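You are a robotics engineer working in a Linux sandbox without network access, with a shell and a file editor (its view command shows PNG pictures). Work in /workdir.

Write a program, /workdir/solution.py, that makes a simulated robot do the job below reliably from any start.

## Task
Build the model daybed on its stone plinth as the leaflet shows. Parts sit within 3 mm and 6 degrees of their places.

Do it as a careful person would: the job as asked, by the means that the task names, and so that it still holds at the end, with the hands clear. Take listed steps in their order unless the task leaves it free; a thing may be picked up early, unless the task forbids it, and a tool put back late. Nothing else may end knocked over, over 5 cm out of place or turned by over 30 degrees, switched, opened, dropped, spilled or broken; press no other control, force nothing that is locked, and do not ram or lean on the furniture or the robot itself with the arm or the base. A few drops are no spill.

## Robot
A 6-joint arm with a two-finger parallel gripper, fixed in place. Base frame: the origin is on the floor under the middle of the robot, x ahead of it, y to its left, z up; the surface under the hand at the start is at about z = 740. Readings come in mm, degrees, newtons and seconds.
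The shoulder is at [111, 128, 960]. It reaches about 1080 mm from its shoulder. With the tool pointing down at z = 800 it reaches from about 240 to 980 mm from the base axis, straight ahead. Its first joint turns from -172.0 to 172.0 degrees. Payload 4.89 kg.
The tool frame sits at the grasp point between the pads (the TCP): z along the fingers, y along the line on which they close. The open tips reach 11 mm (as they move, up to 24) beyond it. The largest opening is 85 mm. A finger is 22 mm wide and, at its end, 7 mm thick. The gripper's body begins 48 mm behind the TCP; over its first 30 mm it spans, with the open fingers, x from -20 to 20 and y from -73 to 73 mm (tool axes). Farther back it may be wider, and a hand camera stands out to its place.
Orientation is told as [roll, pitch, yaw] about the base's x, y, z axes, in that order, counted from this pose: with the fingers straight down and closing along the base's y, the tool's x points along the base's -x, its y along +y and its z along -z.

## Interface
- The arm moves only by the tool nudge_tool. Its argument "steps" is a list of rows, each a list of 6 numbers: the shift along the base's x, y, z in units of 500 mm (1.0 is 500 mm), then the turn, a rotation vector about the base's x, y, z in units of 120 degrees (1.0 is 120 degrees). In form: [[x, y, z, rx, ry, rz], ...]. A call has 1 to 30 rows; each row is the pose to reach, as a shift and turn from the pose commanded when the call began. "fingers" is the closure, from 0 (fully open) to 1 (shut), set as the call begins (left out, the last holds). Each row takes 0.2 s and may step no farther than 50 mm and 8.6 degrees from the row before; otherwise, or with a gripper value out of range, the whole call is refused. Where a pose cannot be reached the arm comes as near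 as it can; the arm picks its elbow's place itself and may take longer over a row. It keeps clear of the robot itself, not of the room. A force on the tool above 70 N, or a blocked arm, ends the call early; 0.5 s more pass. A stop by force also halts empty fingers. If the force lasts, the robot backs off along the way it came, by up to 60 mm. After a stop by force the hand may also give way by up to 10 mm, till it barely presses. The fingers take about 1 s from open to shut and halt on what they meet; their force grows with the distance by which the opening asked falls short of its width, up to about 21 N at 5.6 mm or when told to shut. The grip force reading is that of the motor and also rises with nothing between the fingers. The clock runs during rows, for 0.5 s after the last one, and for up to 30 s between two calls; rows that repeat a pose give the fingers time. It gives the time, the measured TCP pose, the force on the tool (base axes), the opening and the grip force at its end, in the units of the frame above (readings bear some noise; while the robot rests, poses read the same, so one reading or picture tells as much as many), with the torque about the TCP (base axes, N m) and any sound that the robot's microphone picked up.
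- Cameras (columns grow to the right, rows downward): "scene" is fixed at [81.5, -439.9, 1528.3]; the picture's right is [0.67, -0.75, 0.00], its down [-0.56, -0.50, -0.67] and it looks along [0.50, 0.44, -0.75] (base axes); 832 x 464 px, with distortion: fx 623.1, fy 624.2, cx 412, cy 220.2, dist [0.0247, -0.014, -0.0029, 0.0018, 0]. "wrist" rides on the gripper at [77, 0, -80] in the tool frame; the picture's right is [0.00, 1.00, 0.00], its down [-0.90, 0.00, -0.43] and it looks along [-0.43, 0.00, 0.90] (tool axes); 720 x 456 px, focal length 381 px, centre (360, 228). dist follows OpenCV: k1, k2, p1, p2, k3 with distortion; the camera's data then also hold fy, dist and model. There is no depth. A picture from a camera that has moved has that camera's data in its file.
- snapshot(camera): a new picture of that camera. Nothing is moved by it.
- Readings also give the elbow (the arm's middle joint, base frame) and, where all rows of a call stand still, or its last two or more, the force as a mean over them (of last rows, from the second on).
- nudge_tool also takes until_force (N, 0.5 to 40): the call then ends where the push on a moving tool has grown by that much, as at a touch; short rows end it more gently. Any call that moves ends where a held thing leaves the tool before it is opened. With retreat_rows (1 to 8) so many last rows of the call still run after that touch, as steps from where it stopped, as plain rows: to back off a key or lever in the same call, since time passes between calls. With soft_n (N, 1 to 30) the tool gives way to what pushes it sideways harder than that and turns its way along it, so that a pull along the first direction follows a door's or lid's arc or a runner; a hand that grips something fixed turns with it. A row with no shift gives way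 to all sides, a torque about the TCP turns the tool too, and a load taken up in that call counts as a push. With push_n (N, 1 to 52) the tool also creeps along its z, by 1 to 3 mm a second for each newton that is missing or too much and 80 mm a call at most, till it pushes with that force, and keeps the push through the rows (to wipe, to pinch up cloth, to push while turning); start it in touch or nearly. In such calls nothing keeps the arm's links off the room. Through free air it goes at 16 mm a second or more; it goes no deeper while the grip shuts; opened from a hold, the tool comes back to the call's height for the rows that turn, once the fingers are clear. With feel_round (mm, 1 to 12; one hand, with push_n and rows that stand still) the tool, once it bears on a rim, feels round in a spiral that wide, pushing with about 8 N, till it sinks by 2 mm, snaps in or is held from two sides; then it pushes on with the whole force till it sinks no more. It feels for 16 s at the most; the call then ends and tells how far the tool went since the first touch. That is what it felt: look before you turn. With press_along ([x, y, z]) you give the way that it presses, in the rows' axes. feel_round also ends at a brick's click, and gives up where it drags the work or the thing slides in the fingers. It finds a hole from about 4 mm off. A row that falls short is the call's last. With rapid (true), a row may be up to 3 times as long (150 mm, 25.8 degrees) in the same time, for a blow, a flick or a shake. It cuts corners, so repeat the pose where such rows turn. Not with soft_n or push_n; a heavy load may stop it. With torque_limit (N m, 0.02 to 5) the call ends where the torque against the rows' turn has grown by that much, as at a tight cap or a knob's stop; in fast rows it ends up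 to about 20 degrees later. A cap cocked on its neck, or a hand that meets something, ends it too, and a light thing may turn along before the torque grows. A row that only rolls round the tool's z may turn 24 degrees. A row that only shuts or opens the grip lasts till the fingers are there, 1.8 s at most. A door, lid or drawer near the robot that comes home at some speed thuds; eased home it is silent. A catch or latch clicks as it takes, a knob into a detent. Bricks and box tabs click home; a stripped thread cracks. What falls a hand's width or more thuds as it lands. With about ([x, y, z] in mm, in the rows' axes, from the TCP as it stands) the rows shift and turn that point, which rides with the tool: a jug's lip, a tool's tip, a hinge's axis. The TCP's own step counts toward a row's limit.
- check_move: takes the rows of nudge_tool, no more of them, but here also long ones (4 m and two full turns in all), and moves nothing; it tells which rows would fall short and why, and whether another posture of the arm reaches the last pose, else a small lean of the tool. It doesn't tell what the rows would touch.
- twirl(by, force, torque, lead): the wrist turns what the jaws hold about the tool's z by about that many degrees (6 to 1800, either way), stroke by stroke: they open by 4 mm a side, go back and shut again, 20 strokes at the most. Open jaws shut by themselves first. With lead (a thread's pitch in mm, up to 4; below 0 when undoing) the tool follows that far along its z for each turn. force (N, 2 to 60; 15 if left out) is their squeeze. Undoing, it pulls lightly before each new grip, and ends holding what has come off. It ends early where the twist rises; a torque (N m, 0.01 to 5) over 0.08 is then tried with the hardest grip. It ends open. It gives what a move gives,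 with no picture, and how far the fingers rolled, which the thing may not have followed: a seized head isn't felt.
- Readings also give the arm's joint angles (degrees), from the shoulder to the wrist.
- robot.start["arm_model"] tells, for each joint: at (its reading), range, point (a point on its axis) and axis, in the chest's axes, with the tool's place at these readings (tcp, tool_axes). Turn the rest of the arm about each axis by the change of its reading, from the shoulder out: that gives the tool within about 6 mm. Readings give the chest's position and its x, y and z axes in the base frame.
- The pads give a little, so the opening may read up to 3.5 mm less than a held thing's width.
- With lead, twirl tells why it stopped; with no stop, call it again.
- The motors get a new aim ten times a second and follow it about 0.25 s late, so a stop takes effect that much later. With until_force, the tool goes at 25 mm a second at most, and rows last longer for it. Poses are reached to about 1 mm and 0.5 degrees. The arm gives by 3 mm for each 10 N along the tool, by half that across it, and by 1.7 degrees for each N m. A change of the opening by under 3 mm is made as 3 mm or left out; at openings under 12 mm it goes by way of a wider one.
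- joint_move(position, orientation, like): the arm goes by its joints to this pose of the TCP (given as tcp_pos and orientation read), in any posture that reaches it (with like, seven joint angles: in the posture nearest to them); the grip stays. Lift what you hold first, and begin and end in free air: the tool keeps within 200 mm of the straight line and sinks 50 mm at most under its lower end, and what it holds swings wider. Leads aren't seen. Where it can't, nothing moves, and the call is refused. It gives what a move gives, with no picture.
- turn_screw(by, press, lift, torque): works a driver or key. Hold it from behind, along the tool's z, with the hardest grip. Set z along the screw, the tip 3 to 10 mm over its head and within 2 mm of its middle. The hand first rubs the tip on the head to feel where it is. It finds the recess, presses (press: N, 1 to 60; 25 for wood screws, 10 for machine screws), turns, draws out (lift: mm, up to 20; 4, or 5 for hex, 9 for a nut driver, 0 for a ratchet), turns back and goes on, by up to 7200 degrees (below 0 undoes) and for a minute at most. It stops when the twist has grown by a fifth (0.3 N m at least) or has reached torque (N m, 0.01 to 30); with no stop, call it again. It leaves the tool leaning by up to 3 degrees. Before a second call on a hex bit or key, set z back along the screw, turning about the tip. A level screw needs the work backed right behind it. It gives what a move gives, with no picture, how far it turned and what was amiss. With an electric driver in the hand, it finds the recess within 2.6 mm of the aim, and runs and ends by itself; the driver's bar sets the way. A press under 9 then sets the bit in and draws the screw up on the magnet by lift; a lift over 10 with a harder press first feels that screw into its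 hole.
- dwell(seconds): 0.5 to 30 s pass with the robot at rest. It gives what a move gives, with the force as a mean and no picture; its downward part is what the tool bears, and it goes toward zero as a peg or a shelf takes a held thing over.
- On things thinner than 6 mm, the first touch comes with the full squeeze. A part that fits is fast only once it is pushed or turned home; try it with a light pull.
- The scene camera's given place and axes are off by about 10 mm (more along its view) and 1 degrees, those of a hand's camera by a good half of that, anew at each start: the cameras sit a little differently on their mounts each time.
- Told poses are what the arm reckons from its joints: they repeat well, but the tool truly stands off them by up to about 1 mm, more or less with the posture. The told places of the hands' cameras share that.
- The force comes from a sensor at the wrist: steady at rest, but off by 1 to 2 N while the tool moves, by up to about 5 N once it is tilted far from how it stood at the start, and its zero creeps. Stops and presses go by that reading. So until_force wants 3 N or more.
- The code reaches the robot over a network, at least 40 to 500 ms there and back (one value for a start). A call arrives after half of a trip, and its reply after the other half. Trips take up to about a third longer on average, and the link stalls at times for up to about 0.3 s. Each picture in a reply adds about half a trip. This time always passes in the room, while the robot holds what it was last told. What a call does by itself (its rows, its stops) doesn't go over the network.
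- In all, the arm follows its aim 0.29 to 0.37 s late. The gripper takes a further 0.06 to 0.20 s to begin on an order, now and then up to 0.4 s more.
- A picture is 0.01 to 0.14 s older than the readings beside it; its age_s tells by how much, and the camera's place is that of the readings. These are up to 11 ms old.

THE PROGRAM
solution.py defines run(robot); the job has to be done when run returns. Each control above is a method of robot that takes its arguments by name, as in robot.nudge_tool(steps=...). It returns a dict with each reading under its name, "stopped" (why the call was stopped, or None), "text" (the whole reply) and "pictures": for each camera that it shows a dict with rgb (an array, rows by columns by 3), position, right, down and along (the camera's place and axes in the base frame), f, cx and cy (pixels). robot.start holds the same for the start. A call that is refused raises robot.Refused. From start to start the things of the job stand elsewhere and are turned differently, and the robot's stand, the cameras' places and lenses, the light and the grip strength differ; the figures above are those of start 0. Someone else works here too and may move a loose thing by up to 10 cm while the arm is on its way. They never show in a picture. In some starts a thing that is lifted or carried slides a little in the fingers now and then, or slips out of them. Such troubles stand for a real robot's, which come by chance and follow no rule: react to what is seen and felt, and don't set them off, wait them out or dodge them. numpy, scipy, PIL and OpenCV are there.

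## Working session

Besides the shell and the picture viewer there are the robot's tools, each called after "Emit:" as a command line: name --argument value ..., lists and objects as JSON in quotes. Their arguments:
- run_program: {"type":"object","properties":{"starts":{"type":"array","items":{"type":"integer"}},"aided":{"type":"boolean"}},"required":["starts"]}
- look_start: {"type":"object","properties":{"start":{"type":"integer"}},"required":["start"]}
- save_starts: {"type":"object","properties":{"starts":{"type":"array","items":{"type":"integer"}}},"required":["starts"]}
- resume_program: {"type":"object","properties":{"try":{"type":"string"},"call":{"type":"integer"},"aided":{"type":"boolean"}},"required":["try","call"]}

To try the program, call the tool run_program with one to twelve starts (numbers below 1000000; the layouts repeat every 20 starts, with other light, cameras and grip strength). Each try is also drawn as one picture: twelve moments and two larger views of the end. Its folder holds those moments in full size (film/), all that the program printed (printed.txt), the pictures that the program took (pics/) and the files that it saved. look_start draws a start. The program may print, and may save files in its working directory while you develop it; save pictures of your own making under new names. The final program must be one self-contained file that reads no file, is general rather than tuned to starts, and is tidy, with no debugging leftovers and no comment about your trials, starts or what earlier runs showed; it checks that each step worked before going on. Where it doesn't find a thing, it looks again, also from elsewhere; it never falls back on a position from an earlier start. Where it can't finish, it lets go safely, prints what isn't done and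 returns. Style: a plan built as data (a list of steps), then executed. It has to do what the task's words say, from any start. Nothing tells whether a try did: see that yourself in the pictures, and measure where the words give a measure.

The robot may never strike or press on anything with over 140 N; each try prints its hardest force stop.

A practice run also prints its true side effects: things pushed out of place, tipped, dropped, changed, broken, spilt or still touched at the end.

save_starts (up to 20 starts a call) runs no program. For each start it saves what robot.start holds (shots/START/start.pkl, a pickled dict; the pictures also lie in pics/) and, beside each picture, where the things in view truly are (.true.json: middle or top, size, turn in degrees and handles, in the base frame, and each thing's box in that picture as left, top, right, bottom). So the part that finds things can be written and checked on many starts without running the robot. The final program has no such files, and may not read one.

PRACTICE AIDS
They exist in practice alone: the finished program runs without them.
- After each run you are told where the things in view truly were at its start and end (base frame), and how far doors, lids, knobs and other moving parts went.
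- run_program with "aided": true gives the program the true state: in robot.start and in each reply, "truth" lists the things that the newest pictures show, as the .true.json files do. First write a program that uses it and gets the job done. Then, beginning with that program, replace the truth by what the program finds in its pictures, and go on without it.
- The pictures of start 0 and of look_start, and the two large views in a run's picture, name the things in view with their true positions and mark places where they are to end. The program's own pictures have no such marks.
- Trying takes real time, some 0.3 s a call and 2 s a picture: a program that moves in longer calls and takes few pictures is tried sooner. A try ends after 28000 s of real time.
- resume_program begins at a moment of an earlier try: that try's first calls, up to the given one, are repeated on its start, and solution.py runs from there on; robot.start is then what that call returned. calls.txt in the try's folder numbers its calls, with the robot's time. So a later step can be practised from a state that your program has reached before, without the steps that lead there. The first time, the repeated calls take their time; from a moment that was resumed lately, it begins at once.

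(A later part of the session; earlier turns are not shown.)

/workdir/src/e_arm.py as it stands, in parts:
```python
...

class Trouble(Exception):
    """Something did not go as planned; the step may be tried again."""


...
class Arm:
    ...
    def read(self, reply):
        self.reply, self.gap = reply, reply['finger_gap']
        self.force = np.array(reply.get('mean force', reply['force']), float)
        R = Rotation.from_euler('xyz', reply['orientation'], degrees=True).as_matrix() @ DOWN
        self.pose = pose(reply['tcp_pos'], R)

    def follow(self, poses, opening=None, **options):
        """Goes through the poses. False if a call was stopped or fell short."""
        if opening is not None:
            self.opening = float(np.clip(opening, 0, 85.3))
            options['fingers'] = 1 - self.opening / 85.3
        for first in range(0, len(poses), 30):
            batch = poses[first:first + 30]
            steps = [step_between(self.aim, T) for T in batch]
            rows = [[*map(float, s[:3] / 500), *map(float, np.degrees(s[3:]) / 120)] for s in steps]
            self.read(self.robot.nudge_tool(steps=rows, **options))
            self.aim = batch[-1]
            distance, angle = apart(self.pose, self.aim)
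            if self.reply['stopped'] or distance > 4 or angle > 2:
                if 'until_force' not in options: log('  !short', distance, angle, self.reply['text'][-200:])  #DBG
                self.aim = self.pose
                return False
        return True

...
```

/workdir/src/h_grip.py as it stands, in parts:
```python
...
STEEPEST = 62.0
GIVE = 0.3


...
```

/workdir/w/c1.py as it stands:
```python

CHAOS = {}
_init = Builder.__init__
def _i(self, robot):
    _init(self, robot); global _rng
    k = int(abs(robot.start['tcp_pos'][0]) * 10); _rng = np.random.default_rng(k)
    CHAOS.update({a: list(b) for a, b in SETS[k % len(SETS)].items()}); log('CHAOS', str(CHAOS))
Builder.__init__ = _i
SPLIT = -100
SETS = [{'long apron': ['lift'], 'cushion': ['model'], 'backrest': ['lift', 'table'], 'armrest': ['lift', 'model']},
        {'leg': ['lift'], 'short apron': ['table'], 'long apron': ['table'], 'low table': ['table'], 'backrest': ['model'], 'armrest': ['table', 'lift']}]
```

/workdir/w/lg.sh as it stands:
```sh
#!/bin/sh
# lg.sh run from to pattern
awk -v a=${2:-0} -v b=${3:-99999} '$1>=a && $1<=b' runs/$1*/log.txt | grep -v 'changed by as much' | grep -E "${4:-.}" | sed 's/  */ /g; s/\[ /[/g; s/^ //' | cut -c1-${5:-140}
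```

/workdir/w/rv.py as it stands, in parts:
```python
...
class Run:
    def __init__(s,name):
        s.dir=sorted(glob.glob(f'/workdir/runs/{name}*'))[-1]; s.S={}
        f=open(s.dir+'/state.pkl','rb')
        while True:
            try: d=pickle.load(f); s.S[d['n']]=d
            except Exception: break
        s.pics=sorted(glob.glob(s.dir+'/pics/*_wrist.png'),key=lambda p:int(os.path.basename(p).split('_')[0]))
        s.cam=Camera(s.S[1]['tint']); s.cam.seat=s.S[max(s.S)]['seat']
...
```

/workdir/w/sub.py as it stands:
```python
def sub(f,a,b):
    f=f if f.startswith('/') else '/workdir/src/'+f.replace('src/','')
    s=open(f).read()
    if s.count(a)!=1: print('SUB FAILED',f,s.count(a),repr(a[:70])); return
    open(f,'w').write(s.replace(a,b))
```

```bash
cd /workdir && cat > /tmp/e.py <<'E'
exec(open('/workdir/w/sub.py').read())
sub('e_arm.py',"distance > 4 or angle > 2:","distance > 4 + GIVE * np.linalg.norm(self.force) or angle > 2:")
sub('h_grip.py',"GIVE = 0.3\n","")
sub('e_arm.py',"class Trouble(Exception):","GIVE = 0.3  # mm that the arm gives for each newton\n\n\nclass Trouble(Exception):")
E
python3 /tmp/e.py; ./build.sh w/dbg.py w/c1.py w/chaos.py
```

```text
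(no output)
```

Emit:
run_program --starts '[5,13,9,1]' --aided true

```text
start 5: the program ran to its end; ended at 2086 s after 994 calls; force stops 0; side effects: none; picture: runs/023_start5/film.png
truly, at the start (base frame, mm): stone plinth middle [681.0, -12.0, 748.0], turned -90.0 degrees; model leg middle [580.0, -94.0, 770.0], turned 111.0 degrees; model leg middle [740.0, -400.0, 770.0], turned 18.0 degrees; model leg middle [426.0, -62.0, 770.0], turned 172.0 degrees; model leg middle [547.0, -46.0, 770.0], turned 126.0 degrees; short apron middle [647.0, -201.0, 763.0], turned -35.0 degrees; long apron middle [800.0, -17.0, 756.0], turned -90.0 degrees; short apron middle [931.0, -387.0, 751.0], turned -98.0 degrees; long apron middle [850.0, -17.0, 756.0], turned -90.0 degrees; seat frame middle [655.0, 211.0, 746.0], turned 2.0 degrees; yellow model pad middle [887.0, 263.0, 746.0], turned 165.0 degrees; red model pad middle [660.0, 355.0, 746.0], turned 19.0 degrees; model backrest middle [905.0, -17.0, 764.0], turned -90.0 degrees; model armrest middle [655.0, -266.0, 760.0], turned 0.0 degrees; model armrest middle [655.0, -312.0, 760.0], turned 0.0 degrees; model bolster middle [512.0, -136.0, 747.0], turned -151.0 degrees
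truly, at the end (base frame, mm): stone plinth middle [681.0, -12.0, 748.0], turned -90.0 degrees; model leg middle [635.0, 91.0, 776.0], turned -180.0 degrees; model leg middle [637.0, -116.0, 776.0], turned 0.0 degrees; model leg middle [727.0, -116.0, 776.0], turned 90.0 degrees; short apron middle [682.0, -116.0, 785.0], turned -179.0 degrees; seat frame middle [681.0, -12.0, 802.0], turned -90.0 degrees; yellow model pad middle [661.0, -11.0, 810.0], turned -89.0 degrees; red model pad middle [700.0, -11.0, 810.0], turned 90.0 degrees; model backrest middle [728.0, -12.0, 820.0], turned -89.0 degrees; model armrest middle [676.0, -118.0, 816.0], turned 0.0 degrees; model armrest middle [675.0, 94.0, 816.0], turned 0.0 degrees; model bolster middle [680.0, 74.0, 823.0], turned -90.0 degrees; model cushion middle [681.0, 37.0, 823.0], turned -89.0 degrees; model bolster middle [682.0, -97.0, 823.0], turned 90.0 degrees; model cushion middle [681.0, -60.0, 823.0], turned 90.0 degrees; model table middle [681.0, -12.0, 828.0], turned 90.0 degrees
Trying again: the leg is not in the fingers
Trying again: the short apron is not in the fingers
Trying again: the long apron is not in the fingers
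Trying again: the long apron is not in the fingers
Trying again: the long apron is not in the fingers
Trying again: the low table is not in the fingers
Trying again: the backrest is not in the fingers
Trying again: the armrest is not in the fingers
Trying again: the armrest is not in the fingers

start 13: the program ran to its end; ended at 1359 s after 704 calls; force stops 0; side effects: none; picture: runs/023_start13/film.png
truly, at the start (base frame, mm): stone plinth middle [440.0, -386.0, 748.0], turned -2.0 degrees; model leg middle [373.0, -818.0, 770.0], turned 132.0 degrees; model leg middle [466.0, -715.0, 749.0], turned -146.0 degrees; model leg middle [175.0, -543.0, 770.0], turned 13.0 degrees; model leg middle [253.0, -450.0, 770.0], turned -70.0 degrees; short apron middle [347.0, -735.0, 751.0], turned -141.0 degrees; long apron middle [589.0, -542.0, 756.0], turned -135.0 degrees; short apron middle [511.0, -783.0, 761.0], turned -135.0 degrees; long apron middle [624.0, -578.0, 756.0], turned -135.0 degrees; seat frame middle [690.0, -324.0, 746.0], turned -41.0 degrees; yellow model pad middle [737.0, -218.0, 746.0], turned -47.0 degrees; red model pad middle [855.0, -249.0, 746.0], turned -48.0 degrees; model backrest middle [663.0, -617.0, 764.0], turned -135.0 degrees; model armrest middle [310.0, -616.0, 760.0], turned -45.0 degrees; model armrest middle [278.0, -648.0, 760.0], turned -45.0 degrees; model bolster middle [537.0, -887.0, 747.0], turned -162.0 degrees
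truly, at the end (base frame, mm): stone plinth middle [440.0, -386.0, 748.0], turned -2.0 degrees; model leg middle [546.0, -345.0, 776.0], turned 178.0 degrees; model leg middle [335.0, -427.0, 776.0], turned -2.0 degrees; model leg middle [543.0, -435.0, 776.0], turned 178.0 degrees; model leg middle [339.0, -337.0, 776.0], turned -2.0 degrees; short apron middle [336.0, -382.0, 785.0], turned -92.0 degrees; seat frame middle [440.0, -386.0, 802.0], turned 178.0 degrees; yellow model pad middle [442.0, -366.0, 810.0], turned -2.0 degrees; red model pad middle [440.0, -404.0, 810.0], turned 178.0 degrees; model backrest middle [438.0, -433.0, 820.0], turned -2.0 degrees; model armrest middle [546.0, -384.0, 816.0], turned -92.0 degrees; model armrest middle [335.0, -377.0, 816.0], turned -92.0 degrees; model bolster middle [354.0, -382.0, 823.0], turned -2.0 degrees; model cushion middle [389.0, -383.0, 823.0], turned -3.0 degrees; model bolster middle [526.0, -388.0, 823.0], turned 178.0 degrees; model cushion middle [491.0, -386.0, 823.0], turned 175.0 degrees
Trying again: the long apron is not in the fingers
Trying again: the long apron is not in the fingers
Trying again: the cushion is not in the fingers
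Trying again: the backrest is not in the fingers
Trying again: the backrest is not in the fingers
Trying again: the armrest is not in the fingers
Trying again: the armrest is not in the fingers

start 9: the program ran to its end; ended at 1073 s after 647 calls; force stops 0; side effects: none; picture: runs/023_start9/film.png
truly, at the start (base frame, mm): stone plinth middle [685.0, 33.0, 748.0], turned -90.0 degrees; model leg middle [504.0, 50.0, 770.0], turned -152.0 degrees; model leg middle [843.0, 177.0, 770.0], turned 180.0 degrees; model leg middle [548.0, -35.0, 770.0], turned 44.0 degrees; model leg middle [845.0, -107.0, 770.0], turned -86.0 degrees; short apron middle [865.0, -192.0, 761.0], turned -90.0 degrees; long apron middle [800.0, 33.0, 756.0], turned -90.0 degrees; short apron middle [952.0, -249.0, 748.0], turned -85.0 degrees; long apron middle [850.0, 33.0, 756.0], turned -90.0 degrees; seat frame middle [701.0, 262.0, 746.0], turned -2.0 degrees; yellow model pad middle [729.0, 368.0, 746.0], turned 2.0 degrees; red model pad middle [723.0, 444.0, 746.0], turned 0.0 degrees; model backrest middle [905.0, 33.0, 764.0], turned -90.0 degrees; model armrest middle [655.0, -216.0, 760.0], turned 0.0 degrees; model armrest middle [655.0, -262.0, 760.0], turned 0.0 degrees; model bolster middle [791.0, -227.0, 747.0], turned -118.0 degrees
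truly, at the end (base frame, mm): stone plinth middle [685.0, 33.0, 748.0], turned -90.0 degrees; model leg middle [640.0, 137.0, 776.0], turned -180.0 degrees; model leg middle [640.0, -71.0, 776.0], turned 0.0 degrees; model leg middle [730.0, -70.0, 776.0], turned 90.0 degrees; long apron middle [640.0, 33.0, 785.0], turned 90.0 degrees; short apron middle [685.0, -71.0, 785.0], turned -180.0 degrees; seat frame middle [685.0, 33.0, 802.0], turned -90.0 degrees; yellow model pad middle [666.0, 34.0, 810.0], turned 91.0 degrees; red model pad middle [704.0, 33.0, 810.0], turned -89.0 degrees; model backrest middle [733.0, 33.0, 820.0], turned -89.0 degrees; model armrest middle [679.0, 139.0, 816.0], turned 0.0 degrees; model armrest middle [681.0, -73.0, 816.0], turned 0.0 degrees; model bolster middle [684.0, 120.0, 823.0], turned -89.0 degrees; model cushion middle [685.0, -16.0, 823.0], turned 90.0 degrees; model bolster middle [686.0, -54.0, 823.0], turned -91.0 degrees; model cushion middle [684.0, 84.0, 823.0], turned 91.0 degrees
Trying again: the leg is not in the fingers
Trying again: the leg is not in the fingers
Trying again: the short apron is not in the fingers
Trying again: the long apron is not in the fingers
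Trying again: the low table is not in the fingers
Trying again: the backrest is not in the fingers
Trying again: the armrest is not in the fingers
Trying again: the armrest is not in the fingers

start 1: the program ran to its end; ended at 1981 s after 1034 calls; force stops 0; side effects: none; picture: runs/023_start1/film.png
truly, at the start (base frame, mm): stone plinth middle [596.0, 139.0, 748.0], turned 26.0 degrees; model leg middle [559.0, 306.0, 770.0], turned -171.0 degrees; model leg middle [860.0, -20.0, 770.0], turned 58.0 degrees; model leg middle [696.0, -210.0, 770.0], turned -64.0 degrees; model leg middle [678.0, -153.0, 770.0], turned -178.0 degrees; short apron middle [916.0, -129.0, 756.0], turned -125.0 degrees; long apron middle [850.0, 183.0, 756.0], turned -90.0 degrees; short apron middle [1035.0, -145.0, 751.0], turned -68.0 degrees; long apron middle [900.0, 183.0, 756.0], turned -90.0 degrees; seat frame middle [805.0, 405.0, 746.0], turned 6.0 degrees; yellow model pad middle [847.0, 529.0, 746.0], turned 0.0 degrees; red model pad middle [745.0, 594.0, 746.0], turned 6.0 degrees; model backrest middle [955.0, 183.0, 764.0], turned -90.0 degrees; model armrest middle [705.0, -66.0, 760.0], turned 0.0 degrees; model armrest middle [705.0, -112.0, 760.0], turned 0.0 degrees; model bolster middle [934.0, -210.0, 747.0], turned -88.0 degrees
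truly, at the end (base frame, mm): stone plinth middle [596.0, 139.0, 748.0], turned 26.0 degrees; model leg middle [482.0, 134.0, 776.0], turned -64.0 degrees; model leg middle [522.0, 53.0, 776.0], turned 26.0 degrees; model leg middle [709.0, 145.0, 776.0], turned -64.0 degrees; long apron middle [616.0, 99.0, 785.0], turned 26.0 degrees; short apron middle [502.0, 94.0, 785.0], turned 117.0 degrees; seat frame middle [596.0, 140.0, 802.0], turned -154.0 degrees; yellow model pad middle [588.0, 158.0, 810.0], turned 26.0 degrees; red model pad middle [605.0, 124.0, 810.0], turned 26.0 degrees; model backrest middle [617.0, 98.0, 820.0], turned 26.0 degrees; model armrest middle [499.0, 98.0, 816.0], turned -64.0 degrees; model armrest middle [689.0, 191.0, 816.0], turned -64.0 degrees; model bolster middle [519.0, 102.0, 823.0], turned -154.0 degrees; model cushion middle [551.0, 117.0, 823.0], turned -63.0 degrees; model bolster middle [672.0, 177.0, 823.0], turned -153.0 degrees; model cushion middle [641.0, 162.0, 823.0], turned -63.0 degrees
Trying again: the long apron is not in the fingers
Trying again: the cushion is not in the fingers
Trying again: the cushion is not in the fingers
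Trying again: the cushion does not go in
Trying again: the cushion does not go in
Trying again: the cushion does not go in
Trying again: the backrest is not in the fingers
Trying again: the backrest is not in the fingers
Trying again: the armrest is not in the fingers
Trying again: the armrest is not in the fingers
```

```bash
cd /workdir && for s in 5 13 9 1; do echo == $s; w/lg.sh 023_start$s/../023_start$s 95 9999 'CHAOS|park|shove|!short|!CRASH|combed|TRUTH|missing \[.+\]|END|slow' 125 2>/dev/null | grep -v 'held thing left' | sed -E 's/from \[/[/; s/ gaps [0-9/]+//' ; done 2>&1 | head -150
```

```text
== 5
123.1 #030 CHAOS leg lift [551.14 -50.96 826.93] [36.54 -130.43 56.92]
246.5 #051 park leg [525. -13. 749.] cost 5.3 w18 tip[0, 0, 19] tilt 40/50 drop 0
336.3 #065 CHAOS short apron table [660.48 -2.24 808.59] [-10.09 -20.53 58. ]
356.4 #069 TRUTH model bolster [512. -136. 747.] -151.00 tilt 0 mine ([511. -137. 746.] 100)
385.6 #074 park short apron [931. -387. 751.] cost 2.7 w70 tip[0, 4, 18] tilt 10/10 drop 0
430.6 #081 TRUTH model bolster [512. -136. 747.] -151.00 tilt 0 mine ([511. -137. 746.] 100)
480.5 #088 CHAOS long apron table [738.29 13.88 835.75] [-25.33 57.35 85.12]
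503.7 #092 TRUTH model bolster [512. -136. 747.] -151.00 tilt 0 mine ([511. -137. 746.] 100)
551.0 #100 park long apron [773. 6. 745.] cost 2.9 w5 tip[4, 5, 20] tilt 20/20 drop 0
568.4 #102 !short 444.55 176.69 .0]
586.2 #106 TRUTH model bolster [512. -136. 747.] -151.00 tilt 0 mine ([511. -137. 746.] 100)
586.2 #106 park long apron [768. 5. 751.] cost 4.8 w7 tip[4, -1, 6] tilt 10/48 drop 0
641.5 #113 park long apron [449. 38. 751.] cost 12.3 w18 tip[0, 0, 20] tilt 0/59 drop 15
698.1 #120 park long apron [443. -480. 751.] cost 12.3 w18 tip[0, 0, 20] tilt 0/59 drop 15
750.1 #127 park long apron [419. 322. 751.] cost 12.3 w18 tip[0, 0, 20] tilt 0/59 drop 15
809.5 #134 park long apron [449. -470. 751.] cost 12.3 w18 tip[0, 0, 20] tilt 0/59 drop 15
858.2 #141 park long apron [418. 321. 751.] cost 12.3 w18 tip[0, 0, 20] tilt 0/59 drop 15
905.0 #148 park long apron [428. 334. 751.] cost 12.3 w18 tip[0, 0, 20] tilt 0/59 drop 15
960.5 #155 park long apron [442. 41. 751.] cost 12.3 w18 tip[0, 0, 20] tilt 0/59 drop 15
1010.5 #162 park long apron [450. 39. 751.] cost 12.3 w18 tip[0, 0, 20] tilt 0/59 drop 15
1063.1 #169 park long apron [418. 114. 751.] cost 12.3 w18 tip[0, 0, 20] tilt 0/59 drop 15
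1119.1 #176 park long apron [454. -480. 751.] cost 12.3 w18 tip[0, 0, 20] tilt 0/59 drop 15
1173.5 #183 park long apron [411. 317. 751.] cost 12.3 w18 tip[0, 0, 20] tilt 0/59 drop 15
1219.7 #189 park long apron [357. -480. 746.] cost 2.9 w24 tip[19, -5, 10] tilt 0/21 drop 0
1481.4 #231 CHAOS low table table [558.45 -91.23 851.23] [78.87 -123.03 100. ]
1666.7 #265 CHAOS backrest model [712.21 50.01 892.83] [-61.29 32.19 130.73]
1690.0 #269 combed backrest [711.8 47.65 850.6 ] 87 tilt 13 0.65
1774.2 #280 CHAOS armrest table [676.47 -232.63 839.48] [220.73 -6.19 81.88]
1808.8 #286 CHAOS armrest lift [650.85 -263.05 832.34] [250.25 -33.1 74.79]
1829.5 #290 park armrest [720. -269. 744.] cost 2.9 w26 tip[33, -2, 23] tilt 0/30 drop 0
1932.4 #309 park armrest [608. -322. 749.] cost 3.9 w17 tip[-37, -1, 18] tilt 20/30 drop 0
1982.7 #316 park armrest [846. 122. 745.] cost 2.5 w26 tip[37, -2, 23] tilt 1/30 drop 0
2085.4 #336 END cpu 310.35
== 13
223.2 #046 park leg [466. -715. 749.] cost 0.2 w18 tip[4, 0, 19] tilt 0/0 drop 0
264.0 #053 park leg [559. -141. 749.] cost 5.3 w18 tip[0, 0, 19] tilt 40/50 drop 0
422.4 #079 CHAOS long apron lift [625.97 -565.26 825.87] [-192.1 171.55 75.12]
441.2 #083 park long apron [588. -542. 756.] cost 11.1 w19 tip[-86, 0, 21] tilt 22/50 drop 5
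467.4 #084 !short 0.54 0.32 , -240.0]
513.0 #094 park long apron [627. -549. 760.] cost 3.0 w24 tip[19, -5, 10] tilt 6/21 drop 0
780.1 #143 park bolster [537. -887. 747.] cost 5.3 w16 tip[36, 0, 9] tilt 20/20 drop 0
890.4 #161 CHAOS cushion model [518.23 -397.83 869.54] [-77.92 9.57 122.78]
911.8 #165 combed cushion [519.59 -394.68 836.42] -114 tilt 2 0.57
990.2 #177 CHAOS backrest lift [662.17 -606.14 817.45] [-230.03 211.5 54.77]
1033.4 #183 CHAOS backrest table [653.23 -529.76 844.5 ] [-217.56 136.7 81.78]
1054.7 #187 park backrest [638. -522. 750.] cost 2.2 w35 tip[0, -2, 28] tilt 4/30 drop 0
1180.6 #209 CHAOS armrest lift [274.52 -645.56 826.95] [156.53 266.55 68.88]
1216.4 #215 CHAOS armrest model [495.54 -430.92 889.57] [-57.07 43.28 131.54]
1235.8 #219 combed armrest [495.91 -413.24 850.29] -95 tilt 14 0.55
1359.2 #239 END cpu 191.74
== 9
109.6 #030 CHAOS leg lift [548.28 -30.08 828.17] [61.16 -138.25 57.92]
205.8 #049 park leg [519. -90. 749.] cost 5.3 w18 tip[0, 0, 19] tilt 40/50 drop 0
234.0 #054 park leg [535. -11. 749.] cost 5.3 w18 tip[0, 0, 19] tilt 40/50 drop 0
319.1 #068 CHAOS short apron table [824.54 -119.21 809.26] [153. 139.61 58. ]
367.7 #077 park short apron [953. -249. 747.] cost 4.1 w70 tip[0, -6, 30] tilt 17/30 drop 0
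452.1 #091 CHAOS long apron table [815.25 30.56 809.32] [3.66 130.85 58. ]
601.4 #120 shove
727.6 #149 CHAOS low table table [556.45 -255.36 851.83] [287.81 -130.17 100. ]
852.8 #170 CHAOS backrest model [674.88 19.14 893.01] [13.87 -9.77 130.63]
867.8 #174 combed backrest [674.73 19.05 851.87] 105 tilt 1 0.61
867.8 #174 slow stock 16.79
930.5 #182 CHAOS armrest table [676.62 -148.25 839.98] [181.13 -11.01 81.86]
961.0 #188 CHAOS armrest lift [661.38 -271.2 826.46] [303.23 -27.85 68.34]
1073.1 #212 END cpu 156.92
== 1
268.7 #058 park short apron [1036. -144. 751.] cost 3.3 w70 tip[0, 6, 18] tilt 30/0 drop 0
314.8 #065 TRUTH model backrest [955. 183. 764.] -90.00 tilt 0 mine ([954. 185. 766.] 3)
366.3 #075 CHAOS long apron lift [845.49 190.08 810.78] [-246.18 66.4 59.88]
530.3 #103 shove
696.5 #129 CHAOS cushion model [644.99 197.35 868.62] [-69.15 -29.69 122.36]
717.6 #133 combed cushion [644.66 190.77 832.25] 51 tilt 9 0.40
717.6 #133 missing ['cushion']
741.0 #137 combed cushion [645.42 191.37 830.88] -127 tilt 29 0.40
741.0 #137 missing ['cushion']
792.5 #154 combed cushion [645.94 189.95 826.15] -128 tilt 13 0.41
792.5 #154 missing ['cushion']
830.7 #159 missing ['cushion']
848.9 #163 combed cushion [645.41 191.45 830.71] -127 tilt 19 0.47
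848.9 #163 missing ['cushion']
902.9 #180 combed cushion [646.41 191.19 828.32] -127 tilt 13 0.34
902.9 #180 missing ['cushion']
965.4 #190 combed cushion [646.17 193.72 828.03] 141 tilt 11 0.41
965.4 #190 missing ['cushion']
990.1 #194 combed cushion [645.45 193.26 831.65] 143 tilt 17 0.45
990.1 #194 missing ['cushion']
1042.2 #211 combed cushion [645.53 194.6 828.2 ] 54 tilt 16 0.31
1042.2 #211 missing ['cushion']
1101.2 #221 combed cushion [644.92 195.72 829.42] -125 tilt 11 0.44
1101.2 #221 missing ['cushion']
1123.6 #225 combed cushion [644.55 194.52 831.93] 143 tilt 16 0.39
1123.6 #225 missing ['cushion']
1176.7 #242 combed cushion [644.99 195.46 828.61] -128 tilt 35 0.41
1176.7 #242 missing ['cushion']
1241.3 #252 combed cushion [644.17 197.87 830.82] -125 tilt 10 0.43
1241.3 #252 missing ['cushion']
1269.9 #256 combed cushion [644. 198.63 830.42] -127 tilt 34 0.50
1445.4 #291 CHAOS backrest lift [952.31 186.62 825.64] [-341.57 116.52 63.69]
1467.9 #295 park backrest [923. 170. 751.] cost 2.6 w35 tip[0, -1, 28] tilt 12/30 drop 0
1529.9 #304 CHAOS backrest table [788.03 84.6 843.78] [-147.55 134.89 81.77]
1549.5 #308 park backrest [785. 87. 751.] cost 2.4 w35 tip[0, -2, 28] tilt 4/30 drop 0
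1671.2 #327 CHAOS armrest lift [707.51 -111.41 816.35] [12.26 274.43 58.9 ]
1709.0 #333 CHAOS armrest model [555.5 80.15 890.16] [63.01 35.93 132.73]
1728.0 #337 combed armrest [533.36 96.08 836.12] -118 tilt 93 0.49
1728.0 #337 slow stock 17.65
1728.0 #337 TRUTH model armrest [704. -120. 764.] 1.00 tilt 34 mine ([706. -121. 761.] 31)
1728.0 #337 park armrest [533. 96. 836.] cost 2.4 w26 tip[33, -1, 23] tilt 6/30 drop 0
1788.6 #344 TRUTH model armrest [704. -120. 764.] 1.00 tilt 34 mine ([706. -121. 761.] 31)
1980.8 #382 END cpu 335.04
223.2 #046 park leg [466. -715. 749.] cost 0.2 w18 tip[4, 0, 19] tilt 0/0 drop 0
264.0 #053 park leg [559. -141. 749.] cost 5.3 w18 tip[0, 0, 19] tilt 40/50 drop 0
422.4 #079 CHAOS long apron lift [625.97 -565.26 825.87] [-192.1 171.55 75.12]
441.2 #083 park long apron [588. -542. 756.] cost 11.1 w19 tip[-86, 0, 21] tilt 22/50 drop 5
467.4 #084 !short 0.54 0.32 , -240.0]
513.0 #094 park long apron [627. -549. 760.] cost 3.0 w24 tip[19, -5, 10] tilt 6/21 drop 0
780.1 #143 park bolster [537. -887. 747.] cost 5.3 w16 tip[36, 0, 9] tilt 20/20 drop 0
890.4 #161 CHAOS cushion model [518.23 -397.83 869.54] [-77.92 9.57 122.78]
911.8 #165 combed cushion [519.59 -394.68 836.42] -114 tilt 2 0.57
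990.2 #177 CHAOS backrest lift [662.17 -606.14 817.45] [-230.03 211.5 54.77]
1033.4 #183 CHAOS backrest table [653.23 -529.76 844.5 ] [-217.56 136.7 81.78]
1054.7 #187 park backrest [638. -522. 750.] cost 2.2 w35 tip[0, -2, 28] tilt 4/30 drop 0
1180.6 #209 CHAOS armrest lift [274.52 -645.56 826.95] [156.53 266.55 68.88]
1216.4 #215 CHAOS armrest model [495.54 -430.92 889.57] [-57.07 43.28 131.54]
1235.8 #219 combed armrest [495.91 -413.24 850.29] -95 tilt 14 0.55
1359.2 #239 END cpu 191.74
```

```bash
cd /workdir && grep -E "#(13[3-9]|15[0-9]|256|257) " runs/023_start1/log.txt | grep -E "STEP|PRINT|in |blocked|confirm|check cush" | sed 's/  */ /g' | cut -c1-130 | head -14; python3 w/rv.py 023_start1/ 130 131 132 133 -c 200 60 520 300 -k 2 -p
```

```text
 792.5 #154 check cushion [ 792.03 -194.48 746.65] [-0.02 0.52 -1.84 -0. -0. -0.76] 0.67
 792.5 #154 STEP cushion (-50 0 76) from [ 792. -194. 747.] cost 0.1 w36 tip[0, 0, 3] tilt 0/0 gaps 54/48 drop 0.0
 807.2 #155 confirm [-1.03 -0.48 -0.01] 1.66 0.60
 817.1 #155 PRINT Trying again: the cushion is not in the fingers
1269.9 #256 STEP cushion (-50 0 76) from [644. 199. 830.] cost 1.4 w36 tip[5, 0, 5] tilt 14/20 gaps 54/48 drop 0.0
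1282.2 #257 confirm [-0.39 -0.77 0.01] 1.52 0.59Traceback (most recent call last):
  File "/workdir/w/rv.py", line 36, in <module>
    a=a.parse_args(); R=Run(a.run)
                        ~~~^^^^^^^
  File "/workdir/w/rv.py", line 5, in __init__
    f=open(s.dir+'/state.pkl','rb')
NotADirectoryError: [Errno 20] Not a directory: '/workdir/runs/023_start1/state.pkl/state.pkl'
```

View /workdir/w/a.png

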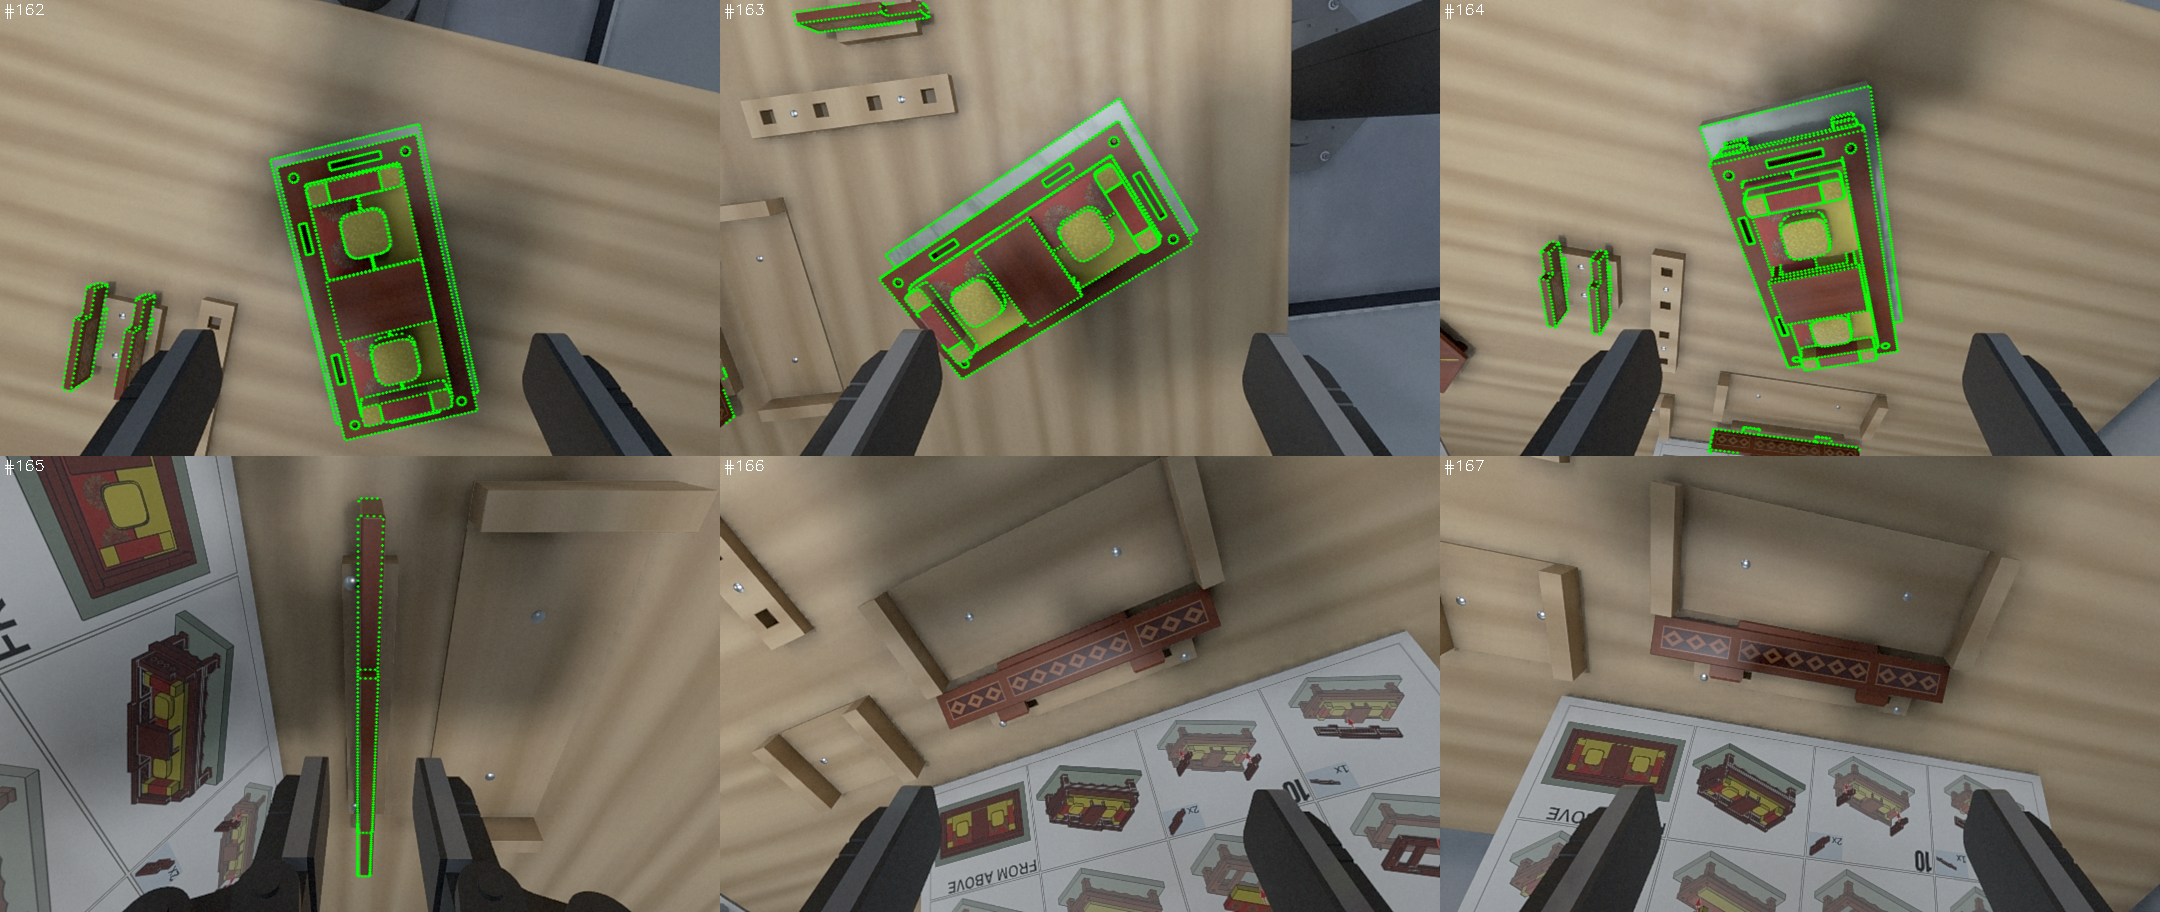

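```bash
cd /workdir && sed -i "s|s.dir=sorted(glob.glob(f'/workdir/runs/{name}\*'))\[-1\]|s.dir='/workdir/runs/'+name|" w/rv.py && sed -i 's|runs/\$1\*/log.txt|runs/$1/log.txt|' w/lg.sh && python3 w/rv.py 023_start1 130 131 132 133 -c 230 90 490 290 -k 2 -p
```

```text
(no output)
```

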